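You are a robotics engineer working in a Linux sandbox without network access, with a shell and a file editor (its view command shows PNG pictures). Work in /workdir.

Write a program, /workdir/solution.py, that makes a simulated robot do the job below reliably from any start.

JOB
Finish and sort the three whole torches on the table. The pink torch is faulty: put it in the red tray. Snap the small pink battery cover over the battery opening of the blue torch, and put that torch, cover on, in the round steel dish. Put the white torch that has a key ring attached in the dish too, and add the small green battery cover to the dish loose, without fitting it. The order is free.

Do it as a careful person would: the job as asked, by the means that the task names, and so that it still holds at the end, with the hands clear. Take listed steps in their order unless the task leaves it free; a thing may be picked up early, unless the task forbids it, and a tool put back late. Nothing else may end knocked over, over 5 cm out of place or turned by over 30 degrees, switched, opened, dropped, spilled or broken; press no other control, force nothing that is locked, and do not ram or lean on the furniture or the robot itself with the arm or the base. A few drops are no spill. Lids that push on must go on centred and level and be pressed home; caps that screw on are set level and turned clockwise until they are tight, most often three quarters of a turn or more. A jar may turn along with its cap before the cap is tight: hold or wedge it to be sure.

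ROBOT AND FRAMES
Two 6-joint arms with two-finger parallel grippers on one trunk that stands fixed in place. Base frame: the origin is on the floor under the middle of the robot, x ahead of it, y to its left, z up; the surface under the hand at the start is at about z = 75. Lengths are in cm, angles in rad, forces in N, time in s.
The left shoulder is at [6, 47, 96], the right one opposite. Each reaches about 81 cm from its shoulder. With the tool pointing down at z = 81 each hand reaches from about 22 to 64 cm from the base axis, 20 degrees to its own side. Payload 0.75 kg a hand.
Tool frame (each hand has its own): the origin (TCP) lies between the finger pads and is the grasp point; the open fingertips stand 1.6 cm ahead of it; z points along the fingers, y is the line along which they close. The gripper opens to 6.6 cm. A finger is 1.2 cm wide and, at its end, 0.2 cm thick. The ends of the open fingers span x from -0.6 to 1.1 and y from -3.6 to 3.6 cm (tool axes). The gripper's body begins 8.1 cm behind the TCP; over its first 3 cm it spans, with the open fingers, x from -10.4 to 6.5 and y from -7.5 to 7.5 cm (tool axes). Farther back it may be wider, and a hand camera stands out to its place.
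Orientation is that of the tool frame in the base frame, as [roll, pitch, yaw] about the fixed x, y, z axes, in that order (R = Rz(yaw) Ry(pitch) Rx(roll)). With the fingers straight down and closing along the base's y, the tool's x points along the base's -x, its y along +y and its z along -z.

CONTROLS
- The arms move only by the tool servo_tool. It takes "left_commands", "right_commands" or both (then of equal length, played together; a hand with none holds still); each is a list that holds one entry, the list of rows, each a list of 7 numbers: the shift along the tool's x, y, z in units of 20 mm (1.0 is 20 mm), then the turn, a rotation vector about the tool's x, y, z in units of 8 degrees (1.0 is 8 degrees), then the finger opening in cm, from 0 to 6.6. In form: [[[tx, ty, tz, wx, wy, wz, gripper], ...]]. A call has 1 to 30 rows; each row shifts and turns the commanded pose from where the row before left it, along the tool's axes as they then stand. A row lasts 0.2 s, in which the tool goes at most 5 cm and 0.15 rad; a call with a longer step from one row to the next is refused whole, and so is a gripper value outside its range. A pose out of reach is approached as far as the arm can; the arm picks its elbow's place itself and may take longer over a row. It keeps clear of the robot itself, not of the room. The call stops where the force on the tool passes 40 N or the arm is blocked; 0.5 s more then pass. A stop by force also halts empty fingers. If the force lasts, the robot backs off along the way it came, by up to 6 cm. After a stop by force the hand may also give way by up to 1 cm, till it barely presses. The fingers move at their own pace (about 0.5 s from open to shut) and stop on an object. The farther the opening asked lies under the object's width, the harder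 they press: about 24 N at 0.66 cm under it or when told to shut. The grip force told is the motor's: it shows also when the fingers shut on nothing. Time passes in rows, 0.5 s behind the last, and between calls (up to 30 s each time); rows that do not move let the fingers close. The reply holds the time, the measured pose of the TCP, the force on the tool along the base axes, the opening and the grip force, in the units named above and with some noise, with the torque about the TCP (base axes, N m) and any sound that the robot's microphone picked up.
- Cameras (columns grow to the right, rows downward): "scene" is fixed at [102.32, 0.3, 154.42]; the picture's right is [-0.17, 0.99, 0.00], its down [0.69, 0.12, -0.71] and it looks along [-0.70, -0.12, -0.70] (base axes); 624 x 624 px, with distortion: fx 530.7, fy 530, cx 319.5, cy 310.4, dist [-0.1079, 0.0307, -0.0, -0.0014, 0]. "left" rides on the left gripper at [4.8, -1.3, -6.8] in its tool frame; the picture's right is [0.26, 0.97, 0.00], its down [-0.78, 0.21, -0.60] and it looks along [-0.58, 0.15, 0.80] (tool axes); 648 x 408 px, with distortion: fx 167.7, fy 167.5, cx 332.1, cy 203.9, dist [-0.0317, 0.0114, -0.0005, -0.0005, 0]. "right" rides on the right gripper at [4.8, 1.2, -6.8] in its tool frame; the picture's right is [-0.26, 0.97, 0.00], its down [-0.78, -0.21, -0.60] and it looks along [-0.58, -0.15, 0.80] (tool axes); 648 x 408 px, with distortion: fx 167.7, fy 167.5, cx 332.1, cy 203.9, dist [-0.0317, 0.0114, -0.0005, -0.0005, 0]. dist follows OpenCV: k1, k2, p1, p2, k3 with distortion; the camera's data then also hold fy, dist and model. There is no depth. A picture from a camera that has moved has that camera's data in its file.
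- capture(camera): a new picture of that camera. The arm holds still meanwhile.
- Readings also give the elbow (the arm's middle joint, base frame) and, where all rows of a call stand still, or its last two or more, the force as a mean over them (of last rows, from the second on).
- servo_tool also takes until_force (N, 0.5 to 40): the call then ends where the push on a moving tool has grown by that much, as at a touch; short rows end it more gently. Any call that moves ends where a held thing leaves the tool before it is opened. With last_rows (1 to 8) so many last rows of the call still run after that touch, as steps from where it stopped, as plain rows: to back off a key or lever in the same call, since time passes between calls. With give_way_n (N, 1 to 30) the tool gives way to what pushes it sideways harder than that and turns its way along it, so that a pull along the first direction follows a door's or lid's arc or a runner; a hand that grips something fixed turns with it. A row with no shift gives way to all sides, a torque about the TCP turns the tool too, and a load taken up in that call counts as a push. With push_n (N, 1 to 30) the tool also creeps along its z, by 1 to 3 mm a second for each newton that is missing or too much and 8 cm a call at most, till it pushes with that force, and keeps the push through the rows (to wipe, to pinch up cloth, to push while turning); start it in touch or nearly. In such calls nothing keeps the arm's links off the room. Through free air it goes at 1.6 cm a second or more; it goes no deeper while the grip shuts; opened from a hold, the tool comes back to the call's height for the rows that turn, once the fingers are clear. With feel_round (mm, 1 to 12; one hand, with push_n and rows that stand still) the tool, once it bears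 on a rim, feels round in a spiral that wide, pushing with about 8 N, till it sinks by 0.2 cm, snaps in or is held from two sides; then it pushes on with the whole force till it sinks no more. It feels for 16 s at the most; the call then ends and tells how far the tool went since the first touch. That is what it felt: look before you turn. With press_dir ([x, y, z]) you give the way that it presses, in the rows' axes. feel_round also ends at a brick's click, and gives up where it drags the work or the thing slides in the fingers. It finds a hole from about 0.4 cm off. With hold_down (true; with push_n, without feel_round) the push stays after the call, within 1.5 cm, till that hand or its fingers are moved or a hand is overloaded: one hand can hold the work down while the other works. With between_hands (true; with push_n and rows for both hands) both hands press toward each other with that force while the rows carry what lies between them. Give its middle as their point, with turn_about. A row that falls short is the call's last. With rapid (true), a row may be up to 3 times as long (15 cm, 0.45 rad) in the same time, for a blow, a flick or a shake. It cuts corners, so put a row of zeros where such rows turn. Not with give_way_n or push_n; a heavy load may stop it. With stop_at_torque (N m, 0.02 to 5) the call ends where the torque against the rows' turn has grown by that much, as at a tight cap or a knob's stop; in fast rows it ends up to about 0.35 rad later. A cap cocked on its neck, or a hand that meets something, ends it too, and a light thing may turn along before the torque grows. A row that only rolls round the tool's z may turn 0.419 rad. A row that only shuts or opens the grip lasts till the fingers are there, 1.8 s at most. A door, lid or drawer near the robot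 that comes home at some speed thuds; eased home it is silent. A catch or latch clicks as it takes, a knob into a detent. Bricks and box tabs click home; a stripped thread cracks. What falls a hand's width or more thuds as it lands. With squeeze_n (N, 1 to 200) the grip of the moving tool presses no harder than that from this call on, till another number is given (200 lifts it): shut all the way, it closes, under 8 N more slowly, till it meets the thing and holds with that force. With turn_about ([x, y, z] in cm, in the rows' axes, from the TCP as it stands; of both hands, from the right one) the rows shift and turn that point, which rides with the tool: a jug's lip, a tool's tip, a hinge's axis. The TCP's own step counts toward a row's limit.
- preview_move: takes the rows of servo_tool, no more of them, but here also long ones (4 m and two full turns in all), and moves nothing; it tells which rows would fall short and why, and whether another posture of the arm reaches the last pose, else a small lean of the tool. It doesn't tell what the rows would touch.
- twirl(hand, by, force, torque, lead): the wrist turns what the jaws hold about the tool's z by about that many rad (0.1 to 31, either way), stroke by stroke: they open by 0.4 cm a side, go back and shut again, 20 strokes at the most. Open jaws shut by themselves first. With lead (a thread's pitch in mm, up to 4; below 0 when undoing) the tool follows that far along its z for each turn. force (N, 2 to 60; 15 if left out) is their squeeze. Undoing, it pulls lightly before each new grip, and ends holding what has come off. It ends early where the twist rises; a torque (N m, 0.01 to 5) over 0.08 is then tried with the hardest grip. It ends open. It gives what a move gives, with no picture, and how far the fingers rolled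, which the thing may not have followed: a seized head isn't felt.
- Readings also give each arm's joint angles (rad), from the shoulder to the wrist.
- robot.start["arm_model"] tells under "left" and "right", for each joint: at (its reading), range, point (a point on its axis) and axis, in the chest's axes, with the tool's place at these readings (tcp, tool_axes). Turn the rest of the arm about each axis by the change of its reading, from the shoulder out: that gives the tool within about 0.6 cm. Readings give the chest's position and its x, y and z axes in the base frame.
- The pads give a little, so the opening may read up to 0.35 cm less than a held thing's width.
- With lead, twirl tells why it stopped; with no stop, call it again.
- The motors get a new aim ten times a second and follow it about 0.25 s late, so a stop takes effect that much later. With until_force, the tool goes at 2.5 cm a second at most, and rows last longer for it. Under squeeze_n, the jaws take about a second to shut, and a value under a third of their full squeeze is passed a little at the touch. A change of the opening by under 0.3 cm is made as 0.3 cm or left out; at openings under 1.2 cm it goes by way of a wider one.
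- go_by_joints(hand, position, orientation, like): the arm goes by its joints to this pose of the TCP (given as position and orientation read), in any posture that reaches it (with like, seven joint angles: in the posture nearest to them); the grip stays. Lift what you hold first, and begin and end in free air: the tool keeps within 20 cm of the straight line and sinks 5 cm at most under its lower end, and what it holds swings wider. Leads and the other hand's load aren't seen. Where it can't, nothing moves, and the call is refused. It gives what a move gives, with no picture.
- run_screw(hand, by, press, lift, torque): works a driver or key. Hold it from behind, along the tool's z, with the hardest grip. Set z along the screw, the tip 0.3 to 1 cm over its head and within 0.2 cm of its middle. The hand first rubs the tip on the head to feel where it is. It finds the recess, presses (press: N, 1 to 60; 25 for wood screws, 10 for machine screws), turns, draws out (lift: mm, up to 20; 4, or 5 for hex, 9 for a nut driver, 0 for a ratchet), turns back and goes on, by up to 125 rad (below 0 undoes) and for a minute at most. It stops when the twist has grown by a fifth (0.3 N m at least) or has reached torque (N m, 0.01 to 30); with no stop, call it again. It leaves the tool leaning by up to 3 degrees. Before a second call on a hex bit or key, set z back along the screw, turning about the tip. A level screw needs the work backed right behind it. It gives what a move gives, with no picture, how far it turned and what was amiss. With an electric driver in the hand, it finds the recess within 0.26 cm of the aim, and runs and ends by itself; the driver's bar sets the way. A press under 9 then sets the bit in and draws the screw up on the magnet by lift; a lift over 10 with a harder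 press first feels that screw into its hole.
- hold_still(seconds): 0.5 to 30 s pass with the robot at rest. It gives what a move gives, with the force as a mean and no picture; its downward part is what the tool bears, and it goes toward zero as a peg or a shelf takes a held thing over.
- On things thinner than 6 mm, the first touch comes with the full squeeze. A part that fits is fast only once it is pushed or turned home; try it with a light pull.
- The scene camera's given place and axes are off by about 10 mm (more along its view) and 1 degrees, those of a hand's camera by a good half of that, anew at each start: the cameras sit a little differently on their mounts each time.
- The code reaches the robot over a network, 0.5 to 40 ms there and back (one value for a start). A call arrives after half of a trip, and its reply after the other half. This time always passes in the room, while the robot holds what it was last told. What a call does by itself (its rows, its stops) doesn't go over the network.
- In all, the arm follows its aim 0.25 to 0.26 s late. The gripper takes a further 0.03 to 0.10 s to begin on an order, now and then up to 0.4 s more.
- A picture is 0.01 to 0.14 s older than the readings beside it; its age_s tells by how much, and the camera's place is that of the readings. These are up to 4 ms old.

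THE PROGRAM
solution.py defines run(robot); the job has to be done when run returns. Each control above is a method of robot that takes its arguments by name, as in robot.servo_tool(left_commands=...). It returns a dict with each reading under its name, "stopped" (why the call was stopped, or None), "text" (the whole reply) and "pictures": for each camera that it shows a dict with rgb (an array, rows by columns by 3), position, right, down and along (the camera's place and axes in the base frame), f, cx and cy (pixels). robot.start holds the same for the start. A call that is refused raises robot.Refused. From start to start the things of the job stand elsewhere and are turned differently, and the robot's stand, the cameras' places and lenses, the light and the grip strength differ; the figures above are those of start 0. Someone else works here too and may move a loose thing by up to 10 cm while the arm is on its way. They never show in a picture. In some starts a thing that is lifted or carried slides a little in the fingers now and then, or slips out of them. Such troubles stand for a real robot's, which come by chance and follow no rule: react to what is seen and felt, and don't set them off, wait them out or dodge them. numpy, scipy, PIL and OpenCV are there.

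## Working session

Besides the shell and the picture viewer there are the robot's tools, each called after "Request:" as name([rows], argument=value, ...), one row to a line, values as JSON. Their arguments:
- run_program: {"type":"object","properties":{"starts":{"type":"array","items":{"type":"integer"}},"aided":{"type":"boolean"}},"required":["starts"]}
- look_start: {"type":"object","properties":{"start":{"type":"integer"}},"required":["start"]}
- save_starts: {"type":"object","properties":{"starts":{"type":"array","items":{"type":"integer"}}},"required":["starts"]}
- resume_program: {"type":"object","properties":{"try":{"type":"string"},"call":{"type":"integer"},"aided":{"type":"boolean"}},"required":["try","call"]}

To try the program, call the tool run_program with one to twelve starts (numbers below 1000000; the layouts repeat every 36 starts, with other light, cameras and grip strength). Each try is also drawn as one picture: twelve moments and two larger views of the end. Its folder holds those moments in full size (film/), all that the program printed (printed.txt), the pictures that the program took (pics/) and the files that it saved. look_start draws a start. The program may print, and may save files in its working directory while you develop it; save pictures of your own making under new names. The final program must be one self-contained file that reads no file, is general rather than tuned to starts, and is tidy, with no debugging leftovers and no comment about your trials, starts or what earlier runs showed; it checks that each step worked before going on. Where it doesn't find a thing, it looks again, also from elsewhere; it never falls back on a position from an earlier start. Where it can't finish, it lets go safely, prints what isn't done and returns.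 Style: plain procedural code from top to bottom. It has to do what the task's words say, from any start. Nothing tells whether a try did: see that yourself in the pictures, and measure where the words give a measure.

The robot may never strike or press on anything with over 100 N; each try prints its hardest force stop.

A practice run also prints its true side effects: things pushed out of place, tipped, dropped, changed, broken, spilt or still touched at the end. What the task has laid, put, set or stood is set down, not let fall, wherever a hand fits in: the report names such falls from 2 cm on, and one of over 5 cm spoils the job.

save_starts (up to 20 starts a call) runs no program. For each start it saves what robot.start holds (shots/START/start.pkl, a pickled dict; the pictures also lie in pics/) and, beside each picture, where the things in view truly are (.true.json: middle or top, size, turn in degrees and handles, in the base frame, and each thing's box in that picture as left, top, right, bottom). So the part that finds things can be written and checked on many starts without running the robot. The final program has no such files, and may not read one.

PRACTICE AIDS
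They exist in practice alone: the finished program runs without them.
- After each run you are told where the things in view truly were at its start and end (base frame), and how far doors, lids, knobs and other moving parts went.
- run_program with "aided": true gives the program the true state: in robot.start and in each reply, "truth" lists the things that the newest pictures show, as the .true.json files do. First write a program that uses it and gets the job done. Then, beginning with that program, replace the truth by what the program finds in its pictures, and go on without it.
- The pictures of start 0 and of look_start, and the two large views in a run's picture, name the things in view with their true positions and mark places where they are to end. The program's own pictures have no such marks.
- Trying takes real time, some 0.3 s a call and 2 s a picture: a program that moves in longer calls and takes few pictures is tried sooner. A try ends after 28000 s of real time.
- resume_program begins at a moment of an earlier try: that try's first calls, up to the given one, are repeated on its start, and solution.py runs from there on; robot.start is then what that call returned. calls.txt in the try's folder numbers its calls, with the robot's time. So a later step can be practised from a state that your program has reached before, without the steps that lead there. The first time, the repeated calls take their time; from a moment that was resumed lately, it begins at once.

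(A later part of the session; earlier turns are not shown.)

```bash
cd /workdir; for r in 036 037 038 039; do grep -v ' T \[' runs/${r}_start12/trace.txt | awk '/CASE|LAID|RESULT|!!|Error/{print} /press/{p=p" "$0; n++} /cover/{c=$0} END{print n, c}' | cut -c1-200;  grep press runs/${r}_start12/trace.txt | tail -1; done
```

```text
0 CASE 0.25 0.0 0.0
26 LAID [ 0.11  0.04  0.    0.   -0.    0.4 ]
63 RESULT False
10 64  cover 0.74 [ 0.11  0.04  0.    0.   -0.    0.4 ] [ 0.07  0.    0.    0.   -0.    0.1 ]
62  press [-1.1  0.  28.4] [32.58 -1.33 80.39] [32.25 -3.5  77.2 ]
0 CASE -0.25 0.0 0.0
25 LAID [-0.23 -0.   -0.   -0.    0.    0.6 ]
62 RESULT False
10 63  cover 0.65 [-0.23 -0.   -0.   -0.    0.    0.6 ] [-0.05  0.19 -0.   -0.    0.   -0.9 ]
61  press [-1.6  4.8 29.1] [32.38 -1.55 80.4 ] [32.21 -3.49 77.19]
0 CASE 0.0 0.17 0.0
26 LAID [-0.01  0.2   0.    0.   -0.   -0.2 ]
63 RESULT False
10 64  cover 0.6 [-0.01  0.2   0.    0.   -0.   -0.2 ] [ 0.18  0.37  0.    0.   -0.    0.8 ]
62  press [-4.   4.4 26. ] [32.24 -1.3  80.38] [32.17 -3.48 77.2 ]
0 CASE 0.0 0.0 6.0
31 LAID [ 0.12  0.02  0.    0.   -0.    7.9 ]
58 !! heard: snap
60 RESULT True
6 61  cover 0.43 [ 0.12  0.02  0.    0.   -0.    7.9 ] [ 0.04  0.02  0.    0.   -0.    8.8 ]
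59  press [ 3.2 -5.5 12.3] [32.51 -1.13 80.44] [32.24 -3.52 77.21]
```

```bash
cd /workdir; ls; ls dev tmp; cat mk.sh; wc -l dev/*.py
```

```text
__pycache__
dev
dev_030
mk.sh
pics
runs
shots
solution.py
start0
tmp
dev:
act.py
arm.py
base.py
col.py
crop.py
e1.py
e10.py
e11.py
e12.py
e2.py
e3.py
e4.py
e5.py
e6.py
e7.py
e8.py
e9.py
find.py
fing.py
geo.py
hook.py
hook2.py
job.py
kin.py
models.py
mont.py
only.py
plan.py
queue.txt
reg.py
replay.txt
see.py
shape.py
spy.py
util.py
x1.py
x2.py
x3.py
x4.py
x5.py
x6.py
x7.py

tmp:
a.py
a.txt
b.py
b.txt
c.py
c1.py
c2.py
c3.py
c4.py
c5.py
c6.py
c7.py
cal.pkl
d.py
e.py
f.py
g.py
h.py
i.py
k1.py
l.py
m.png
p1.py
p2.py
p3.py
p4.py
p5.py
s1.py
s2.py
torchfit.pkl
v.py
views.pkl
#!/bin/bash
cd /workdir/dev; cat geo.py kin.py arm.py reg.py fing.py shape.py models.py col.py find.py see.py plan.py act.py job.py spy.py ${1:+$1.py} > ../solution.py; cd ..; python -m py_compile solution.py
   248 dev/act.py
   211 dev/arm.py
    42 dev/base.py
    39 dev/col.py
    10 dev/crop.py
    38 dev/e1.py
    57 dev/e10.py
    60 dev/e11.py
    24 dev/e12.py
    25 dev/e2.py
    29 dev/e3.py
    31 dev/e4.py
    13 dev/e5.py
    29 dev/e6.py
    61 dev/e7.py
    19 dev/e8.py
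    20 dev/e9.py
    88 dev/find.py
    71 dev/fing.py
    99 dev/geo.py
    30 dev/hook.py
    25 dev/hook2.py
   176 dev/job.py
    40 dev/kin.py
    77 dev/models.py
    11 dev/mont.py
     1 dev/only.py
   176 dev/plan.py
   145 dev/reg.py
    73 dev/see.py
    91 dev/shape.py
    77 dev/spy.py
    26 dev/util.py
    29 dev/x1.py
    27 dev/x2.py
    14 dev/x3.py
    21 dev/x4.py
     9 dev/x5.py
    11 dev/x6.py
     8 dev/x7.py
  2281 total
```

```bash
cd /workdir/dev; cat geo.py kin.py arm.py
```

```text
import numpy as np
import cv2
from scipy.interpolate import PchipInterpolator
from scipy.ndimage import gaussian_filter1d
from scipy.optimize import least_squares
from scipy.spatial import cKDTree
from scipy.spatial.transform import Rotation

TABLE = 75.0            # height of the table top (cm)


# ---------------------------------------------------------------- poses and cameras

def frame(position, rotation=None):
    """A 4 x 4 pose."""
    pose = np.eye(4)
    pose[:3, 3] = position
    if rotation is not None:
        pose[:3, :3] = rotation
    return pose


def turn(vector):
    return Rotation.from_rotvec(vector).as_matrix()


def nudged(pose, step):
    """The pose shifted by step[:3] and turned in place by step[3:], both in the outer axes."""
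    return frame(pose[:3, 3] + step[:3], turn(step[3:6]) @ pose[:3, :3])


def gap(start, end):
    """The step that takes one pose to the other (see nudged)."""
    spin = Rotation.from_matrix(end[:3, :3] @ start[:3, :3].T).as_rotvec()
    return np.r_[end[:3, 3] - start[:3, 3], spin]


def carry(pose, points):
    return np.asarray(points, float) @ pose[:3, :3].T + pose[:3, 3]


def inv(pose):
    return frame(-pose[:3, :3].T @ pose[:3, 3], pose[:3, :3].T)


def make_view(picture):
    """A picture with its lens and the pose that the robot gives for its camera."""
    axes = np.column_stack([picture["right"], picture["down"], picture["along"]])
    pose = frame(picture["position"], Rotation.from_matrix(axes).as_matrix())
    lens = np.array([[picture["f"], 0, picture["cx"]],
                     [0, picture.get("fy", picture["f"]), picture["cy"]], [0, 0, 1]], float)
    return {"rgb": np.ascontiguousarray(picture["rgb"]), "lens": lens, "given": pose, "pose": pose.copy(),
            "dist": np.array(picture.get("dist", np.zeros(5)), float)}


def project(view, points, pose=None):
    """Pixels of points; those behind the camera land far outside the picture."""
    local = carry(inv(view["pose"] if pose is None else pose), points)
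    depth = np.maximum(local[..., 2], 1e-3)
    x, y = np.clip(local[..., 0] / depth, -4, 4), np.clip(local[..., 1] / depth, -4, 4)
    k1, k2, p1, p2, k3 = view["dist"]
    r2 = x * x + y * y
    radial = 1 + r2 * (k1 + r2 * (k2 + r2 * k3))
    u = x * radial + 2 * p1 * x * y + p2 * (r2 + 2 * x * x)
    v = y * radial + p1 * (r2 + 2 * y * y) + 2 * p2 * x * y
    lens = view["lens"]
    return np.stack([lens[0, 0] * u + lens[0, 2], lens[1, 1] * v + lens[1, 2]], -1)


def rays(view, pixels):
    """Viewing directions of pixels in the camera's axes, at depth 1."""
    pixels = np.asarray(pixels, float).reshape(-1, 1, 2)
    flat = cv2.undistortPointsIter(pixels, view["lens"], view["dist"], None, None,
                                   (cv2.TERM_CRITERIA_COUNT, 30, 0))[:, 0]
    return np.c_[flat, np.ones(len(flat))]


def on_level(pose, directions, z):
    """Where the rays of a camera meet the level z."""
    outward = directions @ pose[:3, :3].T
    reach = (z - pose[2, 3]) / np.minimum(outward[:, 2], -1e-3)
    return pose[:3, 3] + outward * reach[:, None]


def sample(image, pixels):
    pixels = pixels.astype(np.float32)
    return cv2.remap(image, pixels[..., 0], pixels[..., 1], cv2.INTER_LINEAR, borderMode=cv2.BORDER_REPLICATE)


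def inside(view, pixels, margin=2):
    height, width = view["rgb"].shape[:2]
    return ((pixels[..., 0] > margin) & (pixels[..., 0] < width - 1 - margin)
            & (pixels[..., 1] > margin) & (pixels[..., 1] < height - 1 - margin))


def level_grid(corner, shape, cell, z):
    """Points of a grid on the level z: rows go along x, columns along y."""
    x, y = np.meshgrid(corner[0] + cell * np.arange(shape[0]), corner[1] + cell * np.arange(shape[1]), indexing="ij")
    return np.stack([x, y, np.full_like(x, z)], -1)


# ---------------------------------------------------------------- arm kinematics

def make_chain(start, side):
    """The arm's six real joints in the base frame."""
    model = start["arm_model"][side]
    chest = frame(start["chest position"], np.array(start["chest axes"], float).T)
    real = [i for i, axis in enumerate(model["axis"]) if np.linalg.norm(axis) > 0.5]
    axes = np.array(model["axis"], float)[real] @ chest[:3, :3].T
    tool = frame(model["tcp"], Rotation.from_matrix(np.array(model["tool_axes"], float).T).as_matrix())
    return {"real": real, "at": np.array(model["at"])[real], "range": np.array(model["range"])[real],
            "points": carry(chest, np.array(model["point"])[real]), "tool": chest @ tool,
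            "axes": axes / np.linalg.norm(axes, axis=1, keepdims=True)}


def forward(chain, angles):
    """The tool's pose at these joint angles, and its Jacobian (cm and rad per rad)."""
    moved, points, axes = np.eye(4), [], []
    for point, axis, change in zip(chain["points"], chain["axes"], angles - chain["at"]):
        points.append(carry(moved, point))
        axes.append(moved[:3, :3] @ axis)
        spin = cv2.Rodrigues(axis * change)[0]
        moved = moved @ frame(point - spin @ point, spin)
    tool = moved @ chain["tool"]
    return tool, np.c_[np.cross(axes, tool[:3, 3] - np.array(points)), axes].T


def solve_joints(chain, pose, seed):
    """Joint angles near the seed that give the pose, or None."""
    angles, weight = np.array(seed, float), np.array([1, 1, 1, 20, 20, 20])
    for _ in range(40):
        tool, jacobian = forward(chain, angles)
        miss = gap(tool, pose) * weight
        if np.linalg.norm(miss) < 0.003:
            return angles
        jacobian = jacobian * weight[:, None]
        step = np.linalg.solve(jacobian.T @ jacobian + 0.5 * np.eye(6), jacobian.T @ miss)
        angles += step / max(1, np.abs(step).max() / 0.4)
    return None


# ---------------------------------------------------------------- moving an arm
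# The joints are soft and have friction: a joint rests `sag` off its aim, and trails it by `band`
# against the way it last went. Both are learnt while moving and taken out of the commands.
# `drift` is the step from the pose that is read to where the hand camera shows the tool to be.

STRAIGHT_DOWN = np.diag([-1.0, 1.0, -1.0])
JOINT_STEP = np.array([0.05, 0.045, 0.06, 0.09, 0.09, 0.13])      # rad in one row
WIDE = 6.6


def make_arm(robot, side, sounds):
    chain = make_chain(robot.start, side)
    arm = {"robot": robot, "side": side, "chain": chain, "joints": chain["at"], "grip": WIDE, "drift": np.zeros(6),
           "sag": np.array([0, 0.012, 0.005, 0, 0, 0]), "band": np.array([3, 17, 9, 7, 4, 3]) / 1000,
           "doubt": np.tile(np.diag([0.008, 0.004]) ** 2, (6, 1, 1)), "sounds": sounds, "load": None}
    take_readings(arm, robot.start)
    arm["aim"] = arm["read"]
    arm["mount"] = arm["given mount"] = inv(arm["read"]) @ make_view(robot.start["pictures"][side])["given"]
    return arm


def take_readings(arm, reply):
    side = arm["side"]
    arm["read"] = frame(reply[side + "_position"], Rotation.from_euler("xyz", reply[side + "_orientation"]).as_matrix())
    angles = np.array(reply[side + "_joint angles"])[arm["chain"]["real"]]
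    solved = solve_joints(arm["chain"], arm["read"], angles)
    arm["joints"] = angles if solved is None else solved
    arm["opening"], arm["force"] = reply[side + "_opening"], np.array(reply[side + "_force"])


def tool_pose(arm):
    """Where the tool truly is."""
    return nudged(arm["read"], arm["drift"])


def hand(position, yaw, lean=(0, 0)):
    """A tool pose: fingers down and turned by yaw, then leant so that they point toward lean (x, y in rad)."""
    return frame(position, turn([lean[1], -lean[0], 0]) @ turn([0, 0, yaw]) @ STRAIGHT_DOWN)


def yaw_and_lean(pose):
    along = pose[:3, 2]
    flat = np.linalg.norm(along[:2])
    lean = along[:2] / max(flat, 1e-9) * np.arctan2(flat, -along[2])
    upright = turn([-lean[1], lean[0], 0]) @ pose[:3, :3] @ STRAIGHT_DOWN
    return np.arctan2(upright[1, 0], upright[0, 0]), lean


def wrapped(angle):
    return (angle + np.pi) % (2 * np.pi) - np.pi


def raised(pose, height):
    return frame(pose[:3, 3] + [0, 0, height], pose[:3, :3])


def backed(pose, distance):
    return pose @ frame([0, 0, -distance])


def within_range(chain, angles, margin):
    return angles is not None and bool(np.all((angles > chain["range"][:, 0] + margin)
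                                              & (angles < chain["range"][:, 1] - margin)))


def stretch(arm, pose):
    """How far the wrist is from the shoulder at a tool pose, as a share of the straight arm."""
    shoulder, elbow, _, wrist = arm["chain"]["points"][1:5]
    back = carry(inv(arm["chain"]["tool"]), wrist)
    length = np.linalg.norm(elbow - shoulder) + np.linalg.norm(wrist - elbow)
    return np.linalg.norm(carry(pose, back) - shoulder) / length


def is_untwisted(angles):
    """Whether the wrist is bent its usual way, clear of the straight posture in which it flips."""
    return angles[4] > 0.2 and abs(angles[3]) < 1.6


def joints_for(arm, pose):
    """The joint angles for a tool pose, or None where it is out of reach."""
    chain = arm["chain"]
    if stretch(arm, pose) > 0.985:
        return None
    outward = pose[:2, 3] - chain["points"][0, :2]
    seed = np.array([np.arctan2(outward[1], outward[0]) * chain["axes"][0, 2], 0.5, 1.4, 0, 1.2, 0])
    upright = forward(chain, seed)
    seed[5] = wrapped(yaw_and_lean(pose)[0] - yaw_and_lean(upright[0])[0]) * np.sign(upright[1][5, 5])
    angles = solve_joints(chain, pose, seed)
    if angles is not None:
        angles[5] = wrapped(angles[5])
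    return angles if within_range(chain, angles, 0.12) and is_untwisted(angles) else None


def joint_path(arm, start, angles, end, step):
    """Joint angles along the straight way between two read poses, with the wrist turning whichever
    way its range allows; None where there is no such way."""
    (yaw, lean), (end_yaw, end_lean) = yaw_and_lean(start), yaw_and_lean(end)
    short = wrapped(end_yaw - yaw)
    for swing in (short, short - np.copysign(2 * np.pi, short)):
        count = int(np.ceil(max(np.linalg.norm(end[:3, 3] - start[:3, 3]) / step, abs(swing) / 0.12,
                                np.linalg.norm(end_lean - lean) / 0.07, 1)))
        path = [angles]
        for part in np.arange(1, count + 1) / count:
            pose = hand(start[:3, 3] + part * (end[:3, 3] - start[:3, 3]), yaw + part * swing,
                        lean + part * (end_lean - lean))
            solved = solve_joints(arm["chain"], pose, path[-1])
            if not (within_range(arm["chain"], solved, 0.01) or part < 0.2 and solved is not None):
                break
            pieces = int(np.ceil(max(np.max(np.abs(solved - path[-1]) / JOINT_STEP), 1)))
            path += list(np.linspace(path[-1], solved, pieces + 1)[1:])
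        else:
            return path[1:]
    return None


def rows_between(start, aims, grip):
    """servo_tool rows that take the commanded pose through the aims, and the pose after each row."""
    rows, poses = [], []
    for aim in aims:
        whole = gap(start, aim)
        count = int(np.ceil(max(np.linalg.norm(whole[:3]) / 4.8, np.linalg.norm(whole[3:]) / 0.145, 1)))
        for _ in range(count):
            step = start[:3, :3].T @ (whole / count).reshape(2, 3).T
            rows.append([*map(float, step[:, 0] / 2), *map(float, step[:, 1] / np.radians(8)), float(grip)])
            start = nudged(start, whole / count)
            poses.append(start)
    return rows, poses


def send(arm, aims, **options):
    """Commands the aims one after the other; tells whether all were played."""
    rows, poses = rows_between(arm["aim"], aims, arm["grip"])
    for first in range(0, len(rows), 30):
        reply = arm["robot"].servo_tool(**{arm["side"] + "_commands": [rows[first:first + 30]]}, **options)
        take_readings(arm, reply)
        arm["aim"] = poses[:first + 30][-1]
        arm["sounds"] += [line for line in reply["text"].splitlines() if line.startswith("heard")]
        if reply["stopped"] or "out of reach" in reply["text"]:
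            arm["aim"] = arm["read"] if reply["stopped"] else forward(arm["chain"], arm["joints"] - arm["sag"])[0]
            arm["doubt"][:, 0, 0] += 0.01 ** 2
            return False
    return True


def follow(arm, path, **options):
    """Leads the joints along a path, ahead by their friction, then eases the aims to where they rest."""
    start, anchor, way, aims = arm["joints"], arm["joints"], np.zeros(6), []
    for angles in path:
        moving = np.abs(angles - anchor) > 0.0008
        way = np.where(moving, np.sign(angles - anchor), way)
        anchor = np.where(moving, angles, anchor)
        led = angles - arm["sag"] + way * arm["band"]
        aims.append(forward(arm["chain"], led)[0])
    if not send(arm, aims + [aims[-1]] * 3 + [forward(arm["chain"], path[-1] - arm["sag"])[0]], **options):
        return False
    travel = min(np.abs(path[-1] - start)[:5].max(), 0.5)
    arm["doubt"] += np.diag([0.02 * travel + 0.0005, 0.004 * travel + 0.0002]) ** 2
    for joint in np.flatnonzero(way):
        sight, doubt = np.array([1, -way[joint]]), arm["doubt"][joint]
        surprise = arm["joints"][joint] - path[-1][joint]
        gain = doubt @ sight / (sight @ doubt @ sight + 0.002 ** 2)
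        arm["sag"][joint] += gain[0] * surprise
        arm["band"][joint] = max(arm["band"][joint] + gain[1] * surprise, 0.001)
        doubt -= np.outer(gain, sight @ doubt)
    return True


def move(arm, *poses, step=2.0, **options):
    """Takes the tool through true poses in straight lines; tells whether it got through."""
    start, path = arm["read"], [arm["joints"]]
    for pose in poses:
        end = nudged(pose, -arm["drift"])
        piece = joint_path(arm, start, path[-1], end, step)
        if piece is None:
            return False
        start, path = end, path + piece
    return follow(arm, path[1:], **options)


def settle(arm, pose, tolerance=0.08, moves=3):
    """Moves to a pose again and again until the readings agree with it; tells whether the moves got through."""
    for _ in range(moves):
        if not move(arm, pose):
            return False
        if np.linalg.norm(gap(tool_pose(arm), pose)[:3]) < tolerance:
            break
    return True


def creep(arm, pose):
    """Edges down to a nearby pose in small corrections, which friction upsets least."""
    for _ in range(12):
        miss = gap(tool_pose(arm), pose)
        if np.linalg.norm(miss[:2]) < 0.05 and miss[2] > -0.12:
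            return
        step = np.r_[0.5 * miss[:2], np.clip(0.6 * miss[2], -0.2, 0.15), 0.15 * miss[3:]]
        if not send(arm, [nudged(arm["aim"], step)]):
            return


def relax(arm):
    """Stops pushing on whatever the tool touches."""
    follow(arm, [arm["joints"]])


def set_grip(arm, opening):
    arm["grip"] = min(opening, WIDE)
    if not send(arm, [arm["aim"]] * 3):
        relax(arm)
```

```bash
cd /workdir/dev; cat reg.py fing.py shape.py models.py
```

```text
# ---------------------------------------------------------------- locating cameras by the table's print

def print_of(view):
    """The warm print of the table against its cool ground; glare and grey things cancel out."""
    if "print" not in view:
        rgb = view["rgb"].astype(np.float32)
        view["print"] = cv2.GaussianBlur(np.clip(rgb[..., 0] - rgb[..., 2], -30, 110), (0, 0), 0.6)
    return view["print"]


def top_view(view, grid):
    """The print seen from straight above, and the size (cm) of a pixel there: infinite where unseen."""
    pixels = project(view, grid)
    cell = grid[1, 0, 0] - grid[0, 0, 0]
    du, dv = np.gradient(pixels[..., 0], cell), np.gradient(pixels[..., 1], cell)
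    area = np.abs(du[0] * dv[1] - du[1] * dv[0])
    spread = np.sqrt(du[0] ** 2 + du[1] ** 2 + dv[0] ** 2 + dv[1] ** 2)
    coarse = spread / np.maximum(area, 1e-6)
    seen = inside(view, pixels)
    if "hidden" in view:
        seen &= sample(view["hidden"], pixels) == 0
    image = sample(print_of(view), pixels)
    image = image - cv2.GaussianBlur(image, (0, 0), 1.5 / cell)
    return image, np.where(seen, coarse, np.inf)


def match_views(view, other, search):
    """Pixel pairs that show the same bit of table in both views, looked for within `search` cm."""
    height = min(view["pose"][2, 3], other["pose"][2, 3]) - TABLE
    cell = float(np.clip(height / 130, 0.08, 0.2))
    lower = view if view["pose"][2, 3] < other["pose"][2, 3] else other
    middle = lower["pose"][:2, 3] + 0.4 * height * lower["pose"][:2, 2]
    count = int(2 * min(2.0 * height, 45) / cell)
    grid = level_grid(middle - count * cell / 2, (count, count), cell, TABLE)
    image, coarse = top_view(view, grid)
    other_image, other_coarse = top_view(other, grid)
    half, reach = 16, int(search / cell) + 2
    window = np.ones((2 * half + 1, 2 * half + 1), np.uint8)
    usable = cv2.erode((np.maximum(coarse, other_coarse) < 0.6).astype(np.uint8), window)
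    here, there = [], []
    for i in range(half + reach, count - half - reach, 18):
        for j in range(half + reach, count - half - reach, 18):
            patch = image[i - half:i + half + 1, j - half:j + half + 1]
            if not usable[i, j] or patch.std() < 5:
                continue
            wide = half + reach
            score = cv2.matchTemplate(other_image[i - wide:i + wide + 1, j - wide:j + wide + 1], patch,
                                      cv2.TM_CCOEFF_NORMED)
            a, b = np.unravel_index(score.argmax(), score.shape)
            if score[a, b] < 0.65 or not (0 < a < 2 * reach and 0 < b < 2 * reach):
                continue
            peak = score[a - 1:a + 2, b - 1:b + 2].astype(float)
            mixed = (peak[0, 0] + peak[2, 2] - peak[0, 2] - peak[2, 0]) / 4
            bend = -np.array([[peak[0, 1] + peak[2, 1] - 2 * peak[1, 1], mixed],
                              [mixed, peak[1, 0] + peak[1, 2] - 2 * peak[1, 1]]])
            weak, strong = np.linalg.eigvalsh(bend)
            if weak < 0.1 * strong or weak <= 0:
                continue
            fine = np.linalg.solve(bend, [(peak[2, 1] - peak[0, 1]) / 2, (peak[1, 2] - peak[1, 0]) / 2])
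            here.append(grid[i, j])
            there.append(grid[i, j] + cell * np.array([a - reach + fine[0], b - reach + fine[1], 0]))
    if not here:
        return np.zeros((0, 2)), np.zeros((0, 2))
    return project(view, np.array(here)), project(other, np.array(there))


def transfer_errors(view, pose, other_pose, pixels, other_rays):
    """How far (px) table points seen by another camera land from their matches in the view."""
    return project(view, on_level(other_pose, other_rays, TABLE), pose) - pixels


def robust(errors, scale):
    """Errors rescaled so that their squares add up to a Cauchy loss."""
    size2 = (errors ** 2).sum(-1, keepdims=True) / scale ** 2 + 1e-9
    return (errors / scale * np.sqrt(np.log1p(size2) / size2)).ravel()


def locate(view, others, search):
    """Refines the view's pose against views already located; returns how many matches agree with it."""
    agreeing = 0
    for reach, scale in ((search, 3.0), (min(search, 1.0), 1.0), (0.3, 0.5)):
        pixels, points = [], []
        for other in others:
            here, there = match_views(view, other, reach)
            if len(here):
                pixels.append(here)
                points.append(on_level(other["pose"], rays(other, there), TABLE))
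        if sum(map(len, pixels)) < 10:
            return 0
        pixels, points = np.vstack(pixels), np.vstack(points)
        start, first = view["pose"], np.zeros(6)
        if reach > 1.0:
            found, spin, shift, _ = cv2.solvePnPRansac(points, pixels, view["lens"], view["dist"],
                                                       iterationsCount=1000, reprojectionError=3.0,
                                                       flags=cv2.SOLVEPNP_SQPNP)
            if found:
                first = gap(start, inv(frame(shift.ravel(), turn(spin.ravel()))))
            if np.linalg.norm(first[:3]) > 6 or np.linalg.norm(first[3:]) > 0.25:
                first = np.zeros(6)

        def misfit(step):
            errors = project(view, points, nudged(start, step)) - pixels
            return np.r_[robust(errors, scale), step[:3] / 2, step[3:] / 0.1]

        view["pose"] = nudged(start, least_squares(misfit, first, x_scale=[1, 1, 1, .05, .05, .05], method="lm").x)
        agreeing = int((np.linalg.norm(project(view, points) - pixels, axis=1) < 1.0).sum())
    return agreeing


def adjust(views, slack):
    """Refines all poses together, so that the table comes out level; slack holds each view's
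    likely distance from its given pose (cm and rad)."""
    pairs = []
    for i, view in enumerate(views):
        for j in range(i):
            here, there = match_views(view, views[j], 0.4)
            if len(here) >= 10:
                pairs.append((i, j, here, there, rays(view, here), rays(views[j], there)))
    for _ in range(8):
        normal, slope = np.zeros((6 * len(views),) * 2), np.zeros(6 * len(views))
        for i, view in enumerate(views):
            weight = np.repeat(slack[i], 3) ** -2.0
            normal[6 * i:6 * i + 6, 6 * i:6 * i + 6] += np.diag(weight)
            slope[6 * i:6 * i + 6] += weight * gap(view["given"], view["pose"])
        for i, j, here, there, rays_here, rays_there in pairs:
            def errors(step):
                one, two = nudged(views[i]["pose"], step[:6]), nudged(views[j]["pose"], step[6:])
                forth = transfer_errors(views[i], one, two, here, rays_there)
                back = transfer_errors(views[j], two, one, there, rays_here)
                return forth, back

            forth, back = errors(np.zeros(12))
            coarser = ((forth ** 2).sum(1) < (back ** 2).sum(1))[:, None]
            now = np.where(coarser, forth, back)
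            weight = np.repeat(1 / (0.3 ** 2 + (now ** 2).sum(1)), 2) / 4
            jacobian = np.array([(np.where(coarser, *errors(step)) - now).ravel() / 1e-5
                                 for step in np.eye(12) * 1e-5]).T
            index = np.r_[6 * i:6 * i + 6, 6 * j:6 * j + 6]
            normal[np.ix_(index, index)] += jacobian.T @ (weight[:, None] * jacobian)
            slope[index] += jacobian.T @ (weight * now.ravel())
        for view, step in zip(views, np.linalg.solve(normal, -slope).reshape(-1, 6)):
            view["pose"] = nudged(view["pose"], step)
    return pairs


# ---------------------------------------------------------------- where a hand camera sits on its gripper

# Outline of the finger on the tool's +y side with the jaws shut, as its camera sees it: up the outer
# edge to the tip, across the tip's end, and down the far edge of the pad (tool frame, cm).
FINGER_OUTLINE = np.array([[0.947, 1.365, -1.0], [0.507, 0.043, 1.6], [-0.507, 0.017, 1.6], [-2.12, 0.445, -3.0]])
TIP = 1.6               # the fingertips stand this far ahead of the tool's origin


def finger_edges(opening):
    """Points along both fingers' outlines, a second point a little further along each, and the finger's side."""
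    points, onward, sides = [], [], []
    for side in (-1, 1):
        corners = (FINGER_OUTLINE + [0, opening / 2, 0]) * [1, side, 1]
        for first, second, count in zip(corners, corners[1:], (16, 6, 16)):
            for part in np.linspace(0.22, 0.85, count):
                points.append(first + part * (second - first))
                onward.append(first + (part + 0.01) * (second - first))
                sides.append(side)
    return np.array(points), np.array(onward), np.array(sides)


def edge_normals(view, pose, edges):
    """Pixels of the finger edges, and the directions in the picture that lead off the fingers."""
    pixels = project(view, edges[0], pose)
    along = project(view, edges[1], pose) - pixels
    along /= np.linalg.norm(along, axis=1, keepdims=True)
    return pixels, np.c_[-along[:, 1], along[:, 0]] * edges[2][:, None]


def steepest_rise(image, pixels, normals, reach):
    """For each pixel, how far along its normal the image rises most steeply, and by how much per pixel."""
    offsets = np.arange(-reach - 2, reach + 2.01, 0.25)
    profiles = sample(image, pixels[:, None] + normals[:, None] * offsets[:, None])
    slopes = gaussian_filter1d(profiles, 3, axis=1, order=1, mode="nearest")[:, 7:-7] * 4
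    best, rows = slopes[:, 1:-1].argmax(1) + 1, np.arange(len(pixels))
    before, peak, after = (slopes[rows, best + shift] for shift in (-1, 0, 1))
    fine = np.clip((after - before) / np.maximum(2 * (2 * peak - before - after), 1e-6), -1, 1)
    return offsets[7:-7][best] + 0.25 * fine, peak


def fit_mount(shots, given):
    """The camera's pose in the tool frame from (view, opening) pairs that show the dark fingers against
    something lighter, and the share of their edges that it explains."""
    images = [view["rgb"].astype(np.float32).mean(2) for view, _ in shots]
    edges = [finger_edges(opening) for _, opening in shots]
    span = np.arange(-2.55, 2.56, 0.17)
    shifts = np.stack(np.meshgrid(span, span[6:-6], span), -1).reshape(-1, 3)
    contrast = np.zeros(len(shifts))
    for (view, _), image, edge in zip(shots, images, edges):
        normals = edge_normals(view, given, edge)[1][::2]
        pixels = project(view, edge[0][::2] - shifts[:, None], given)
        soft = cv2.GaussianBlur(np.clip(image, 40, 160), (0, 0), 2.5)
        contrast += (sample(soft, pixels + 3 * normals) - sample(soft, pixels - 3 * normals)).sum(1)
    mount = nudged(given, np.r_[shifts[contrast.argmax()], 0, 0, 0])
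    for reach in (6, 3, 2):
        found = []
        for (view, _), image, edge in zip(shots, images, edges):
            pixels, normals = edge_normals(view, mount, edge)
            offsets, strength = steepest_rise(image, pixels, normals, reach)
            found.append((view, edge[0], pixels + normals * offsets[:, None], normals, strength > 4))

        def misses(step):
            return np.concatenate([(((project(view, points, nudged(given, step)) - seen) * normals).sum(1)
                                    + step[6])[clear] for view, points, seen, normals, clear in found])

        step = least_squares(lambda step: np.r_[robust(misses(step)[:, None], 0.4), step[3:6] / 0.004, step[6] / 0.2],
                             np.r_[gap(given, mount), 0], x_scale=[1, 1, 1, .05, .05, .05, 5]).x
        mount = nudged(given, step)
    return mount, (np.abs(misses(step)) < 0.8).sum() / sum(len(edge[0]) for edge in edges)


# ---------------------------------------------------------------- shapes and their outlines in a picture

def make_shape(sections, squareness, window=()):
    """A body given by its cross-sections (x, half width, bottom, top), and the corners of a dark window in it."""
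    sections = np.array(sections, float)
    arc = np.r_[0, np.cumsum(np.linalg.norm(np.diff(sections, axis=0), axis=1))]
    x, half, bottom, top = PchipInterpolator(arc, sections)(np.linspace(0, arc[-1], 48)).T[:, :, None]
    around = np.arange(-1, 34) * np.pi / 16
    cos, sin = (np.sign(c) * np.abs(c) ** (2 / squareness) for c in (np.cos(around), np.sin(around)))
    points = np.stack([x + 0 * cos, half * cos, (top + bottom) / 2 + (top - bottom) / 2 * sin], -1)
    normals = np.cross(np.gradient(points, axis=1), np.gradient(points, axis=0))
    points, normals = points[:, 1:-1], normals[:, 1:-1]
    normals /= np.linalg.norm(normals, axis=-1, keepdims=True) + 1e-12
    ends = np.ones_like(normals[:1]) * [1, 0, 0]
    return {"points": np.vstack([points[:1], points, points[-1:]]), "normals": np.vstack([-ends, normals, ends]),
            "window": along_edges([*window, *window[:1]], 0.07), "skin": points[np.r_[0:47:3, 47], ::2].reshape(-1, 3),
            "parts": [(1.0, points[np.r_[first:min(first + 6, 47):2, min(first + 6, 47)], ::2].reshape(-1, 3))
                      for first in range(0, 47, 6)]}


def make_vessel(rim, floor, wall_shade):
    """An open vessel given by the corners of its rim and of its floor, anticlockwise from above."""
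    rings = np.linspace(floor, rim, 8)
    count = int(np.linalg.norm(rings[-1, 1] - rings[-1, 0]) / 0.4) + 1
    skin = np.linspace(rings, np.roll(rings, 1, axis=1), count, endpoint=False)
    return {"points": np.zeros((0, 0, 3)), "normals": np.zeros((0, 0, 3)), "window": along_edges([*rim, rim[0]], 0.4),
            "skin": skin.reshape(-1, 3), "mouth": np.vstack([skin[:, -1].reshape(-1, 3) * [part, part, 1]
                                                             for part in np.arange(0.1, 1, 0.15)]),
            "parts": [(wall_shade, rings[-1]), (1.0, rings[0])]}


def along_edges(corners, spacing):
    """Points along a chain of straight edges, clear of the corners, each with the edge's direction."""
    found = [np.zeros((0, 6))]
    for first, second in zip(np.array(corners), np.array(corners)[1:]):
        length = np.linalg.norm(second - first)
        parts = np.linspace(0.2, 0.8, int(0.6 * length / spacing) + 2)[:, None]
        found.append(np.c_[first + parts * (second - first), np.ones_like(parts) * (second - first) / length])
    return np.vstack(found)


def outline(shape, pose, view):
    """The edges of a shape, in its own frame, as the camera sees them: points and directions."""
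    eye = carry(inv(pose), view["pose"][:3, 3])
    facing = ((shape["points"] - eye) * shape["normals"]).sum(-1)
    both, found = np.concatenate([shape["points"], shape["normals"]], -1), []
    for here, there in ((np.s_[:-1], np.s_[1:]), (np.s_[:, :-1], np.s_[:, 1:])):
        turning = facing[here] * facing[there] < 0
        part = (facing[here] / (facing[here] - facing[there] + 1e-12))[turning][:, None]
        found.append(both[here][turning] * (1 - part) + both[there][turning] * part)
    found = np.vstack(found)
    along = np.cross(found[:, 3:], found[:, :3] - eye)
    along /= np.linalg.norm(along, axis=1, keepdims=True) + 1e-9
    toward = eye - shape["window"][:, :3]
    in_view = toward[:, 2] > 0.35 * np.linalg.norm(toward, axis=1)
    return np.vstack([np.c_[found[:, :3], along], shape["window"][in_view]])


def edge_pixels(view, pose, edges):
    """Pixels of edge points, and the directions in the picture that lead off the thing."""
    pixels = project(view, carry(pose, edges[:, :3]))
    along = project(view, carry(pose, edges[:, :3] + 0.02 * edges[:, 3:])) - pixels
    along /= np.linalg.norm(along, axis=1, keepdims=True) + 1e-9
    return pixels, np.c_[-along[:, 1], along[:, 0]]


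def fit_pose(shape, pose, views, image_of, slack, reaches=(6, 3, 2, 2)):
    """Moves a shape, within its slack, onto the edges at which image_of(view) falls off.
    Returns the pose and the share of the outline that was found."""
    start, step, slack = pose, np.zeros(6), np.array(slack, float)
    images = [-image_of(view) for view in views]
    for reach in reaches:
        found, count = [], 0
        for view, image in zip(views, images):
            edges = outline(shape, pose, view)
            pixels, normals = edge_pixels(view, pose, edges)
            offsets, strength = steepest_rise(image, pixels, normals, reach)
            clear = (strength > 10) & inside(view, pixels, 3)
            found.append((view, edges[clear, :3], (pixels + normals * offsets[:, None])[clear], normals[clear]))
            count += len(edges)

        def misses(step):
            return np.concatenate([((project(view, carry(nudged(start, step), points)) - seen) * normals).sum(1)
                                   for view, points, seen, normals in found])

        step = least_squares(lambda step: np.r_[robust(misses(step)[:, None], 0.2 * reach) / 2, step / slack],
                             step, x_scale=[1, 1, 1, .3, .3, .3], method="lm").x
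        pose = nudged(start, step)
    return pose, (np.abs(misses(step)) < 0.8).sum() / max(count, 1)


# ---------------------------------------------------------------- the things

# Cross-sections (x, half width, bottom, top) in cm. A torch's x runs from its tail to its lens and its z
# through the battery opening; a cover's x runs from its round end, with the screw hole, to its square end.
TORCH_SECTIONS = [(-3.15, 0.1, -0.18, 0.19), (-3.0, 0.5, -0.66, 0.83), (-2.6, 0.84, -1.16, 1.33),
                  (-2.0, 1.07, -1.44, 1.64), (-1.2, 1.18, -1.52, 1.76), (-0.4, 1.17, -1.54, 1.74),
                  (0.3, 1.06, -1.35, 1.5), (0.8, 1.03, -1.0, 1.21), (1.3, 1.145, -1.0, 1.27),
                  (2.2, 1.3, -1.11, 1.37), (3.15, 1.3, -1.3, 1.44)]
COVER_SECTIONS = [(-1.8, 0.03, 0.01, 0.07), (-1.7, 0.33, -0.03, 0.2), (-1.4, 0.52, -0.04, 0.25),
                  (-0.8, 0.62, -0.1, 0.36), (0.0, 0.635, -0.1, 0.38), (1.0, 0.615, -0.08, 0.35),
                  (1.65, 0.57, -0.04, 0.29), (1.8, 0.35, -0.04, 0.23)]
OPENING = [(-1.777, 0.414, 1.53), (-0.169, 0.414, 1.53), (-0.169, -0.414, 1.53), (-1.777, -0.414, 1.53)]
TORCH = make_shape(TORCH_SECTIONS, 2.25)
OPEN_TORCH = make_shape(TORCH_SECTIONS, 2.25, OPENING)
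COVER = make_shape(COVER_SECTIONS, 2.6)
STANDING = frame([0, 0, 1.5], turn([0, np.radians(7), 0]))      # a torch on its narrow side
SEAT = frame([-1.02, 0, 1.6])                                    # the fitted cover in the torch's frame


def on_table(x, y, yaw):
    return frame([x, y, TABLE], turn([0, 0, yaw]))


def heading(pose):
    return np.arctan2(pose[1, 0], pose[0, 0])


def is_on_lens(pose):
    return pose[2, 0] < -0.7


def is_lying(pose):
    return abs(pose[2, 1]) > 0.7


def bright_blue(view):
    return view["rgb"][..., 2].astype(np.float32)


def pinkness(view):
    return view["rgb"].astype(np.float32) @ np.float32([1.5, -3, 1.5])


def redness(view):
    return view["rgb"].astype(np.float32) @ np.float32([1, -1, 0])


def circle(radius, z):
    return [(radius * np.cos(angle), radius * np.sin(angle), z) for angle in np.arange(36) * np.pi / 18]


def oblong(length, width, z):
    return [(x * length / 2, y * width / 2, z) for x, y in ((1, 1), (-1, 1), (-1, -1), (1, -1))]


DISH = make_vessel(circle(5.95, 3.3), circle(4.55, 0.1), 0.4)
TRAY = make_vessel(oblong(11.7, 13.7, 3.4), oblong(10, 12, 0), 1.0)
LYING = [frame([0, 0, 1.2], turn([roll, 0, 0])) for roll in (1.7, -1.7)]
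ON_LENS = frame([0, 0, 3.15], turn([0, np.pi / 2, 0]))
ALL_ROUND = np.radians(np.arange(0, 360, 15))


def make_things():
    """What is known of each thing beforehand; its pose is None until it has been seen."""
    torch = {"shape": TORCH, "rests": [STANDING, *LYING], "yaws": ALL_ROUND, "length": 6.3, "level": 1.4, "cell": 0.22,
             "image": bright_blue, "flat": False}
    cover = {"shape": COVER, "rests": [np.eye(4)], "yaws": ALL_ROUND, "length": 3.6, "level": 0.2, "cell": 0.16,
             "image": bright_blue, "flat": True}
    vessel = {"rests": [np.eye(4)], "level": 3.3, "cell": 0.3}
    things = {"dish": dict(vessel, shape=DISH, colour="white", yaws=ALL_ROUND[:1], length=13, image=bright_blue),
              "tray": dict(vessel, shape=TRAY, colour="red", yaws=ALL_ROUND[:12], length=17, image=redness),
              "pink torch": dict(torch, colour="pink"), "white torch": dict(torch, colour="white"),
              "blue torch": dict(torch, colour="blue", shape=OPEN_TORCH, rests=[*torch["rests"], ON_LENS]),
              "pink cover": dict(cover, colour="pink"), "green cover": dict(cover, colour="green")}
    return {name: dict(thing, name=name, pose=None, misses=[]) for name, thing in things.items()}
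```

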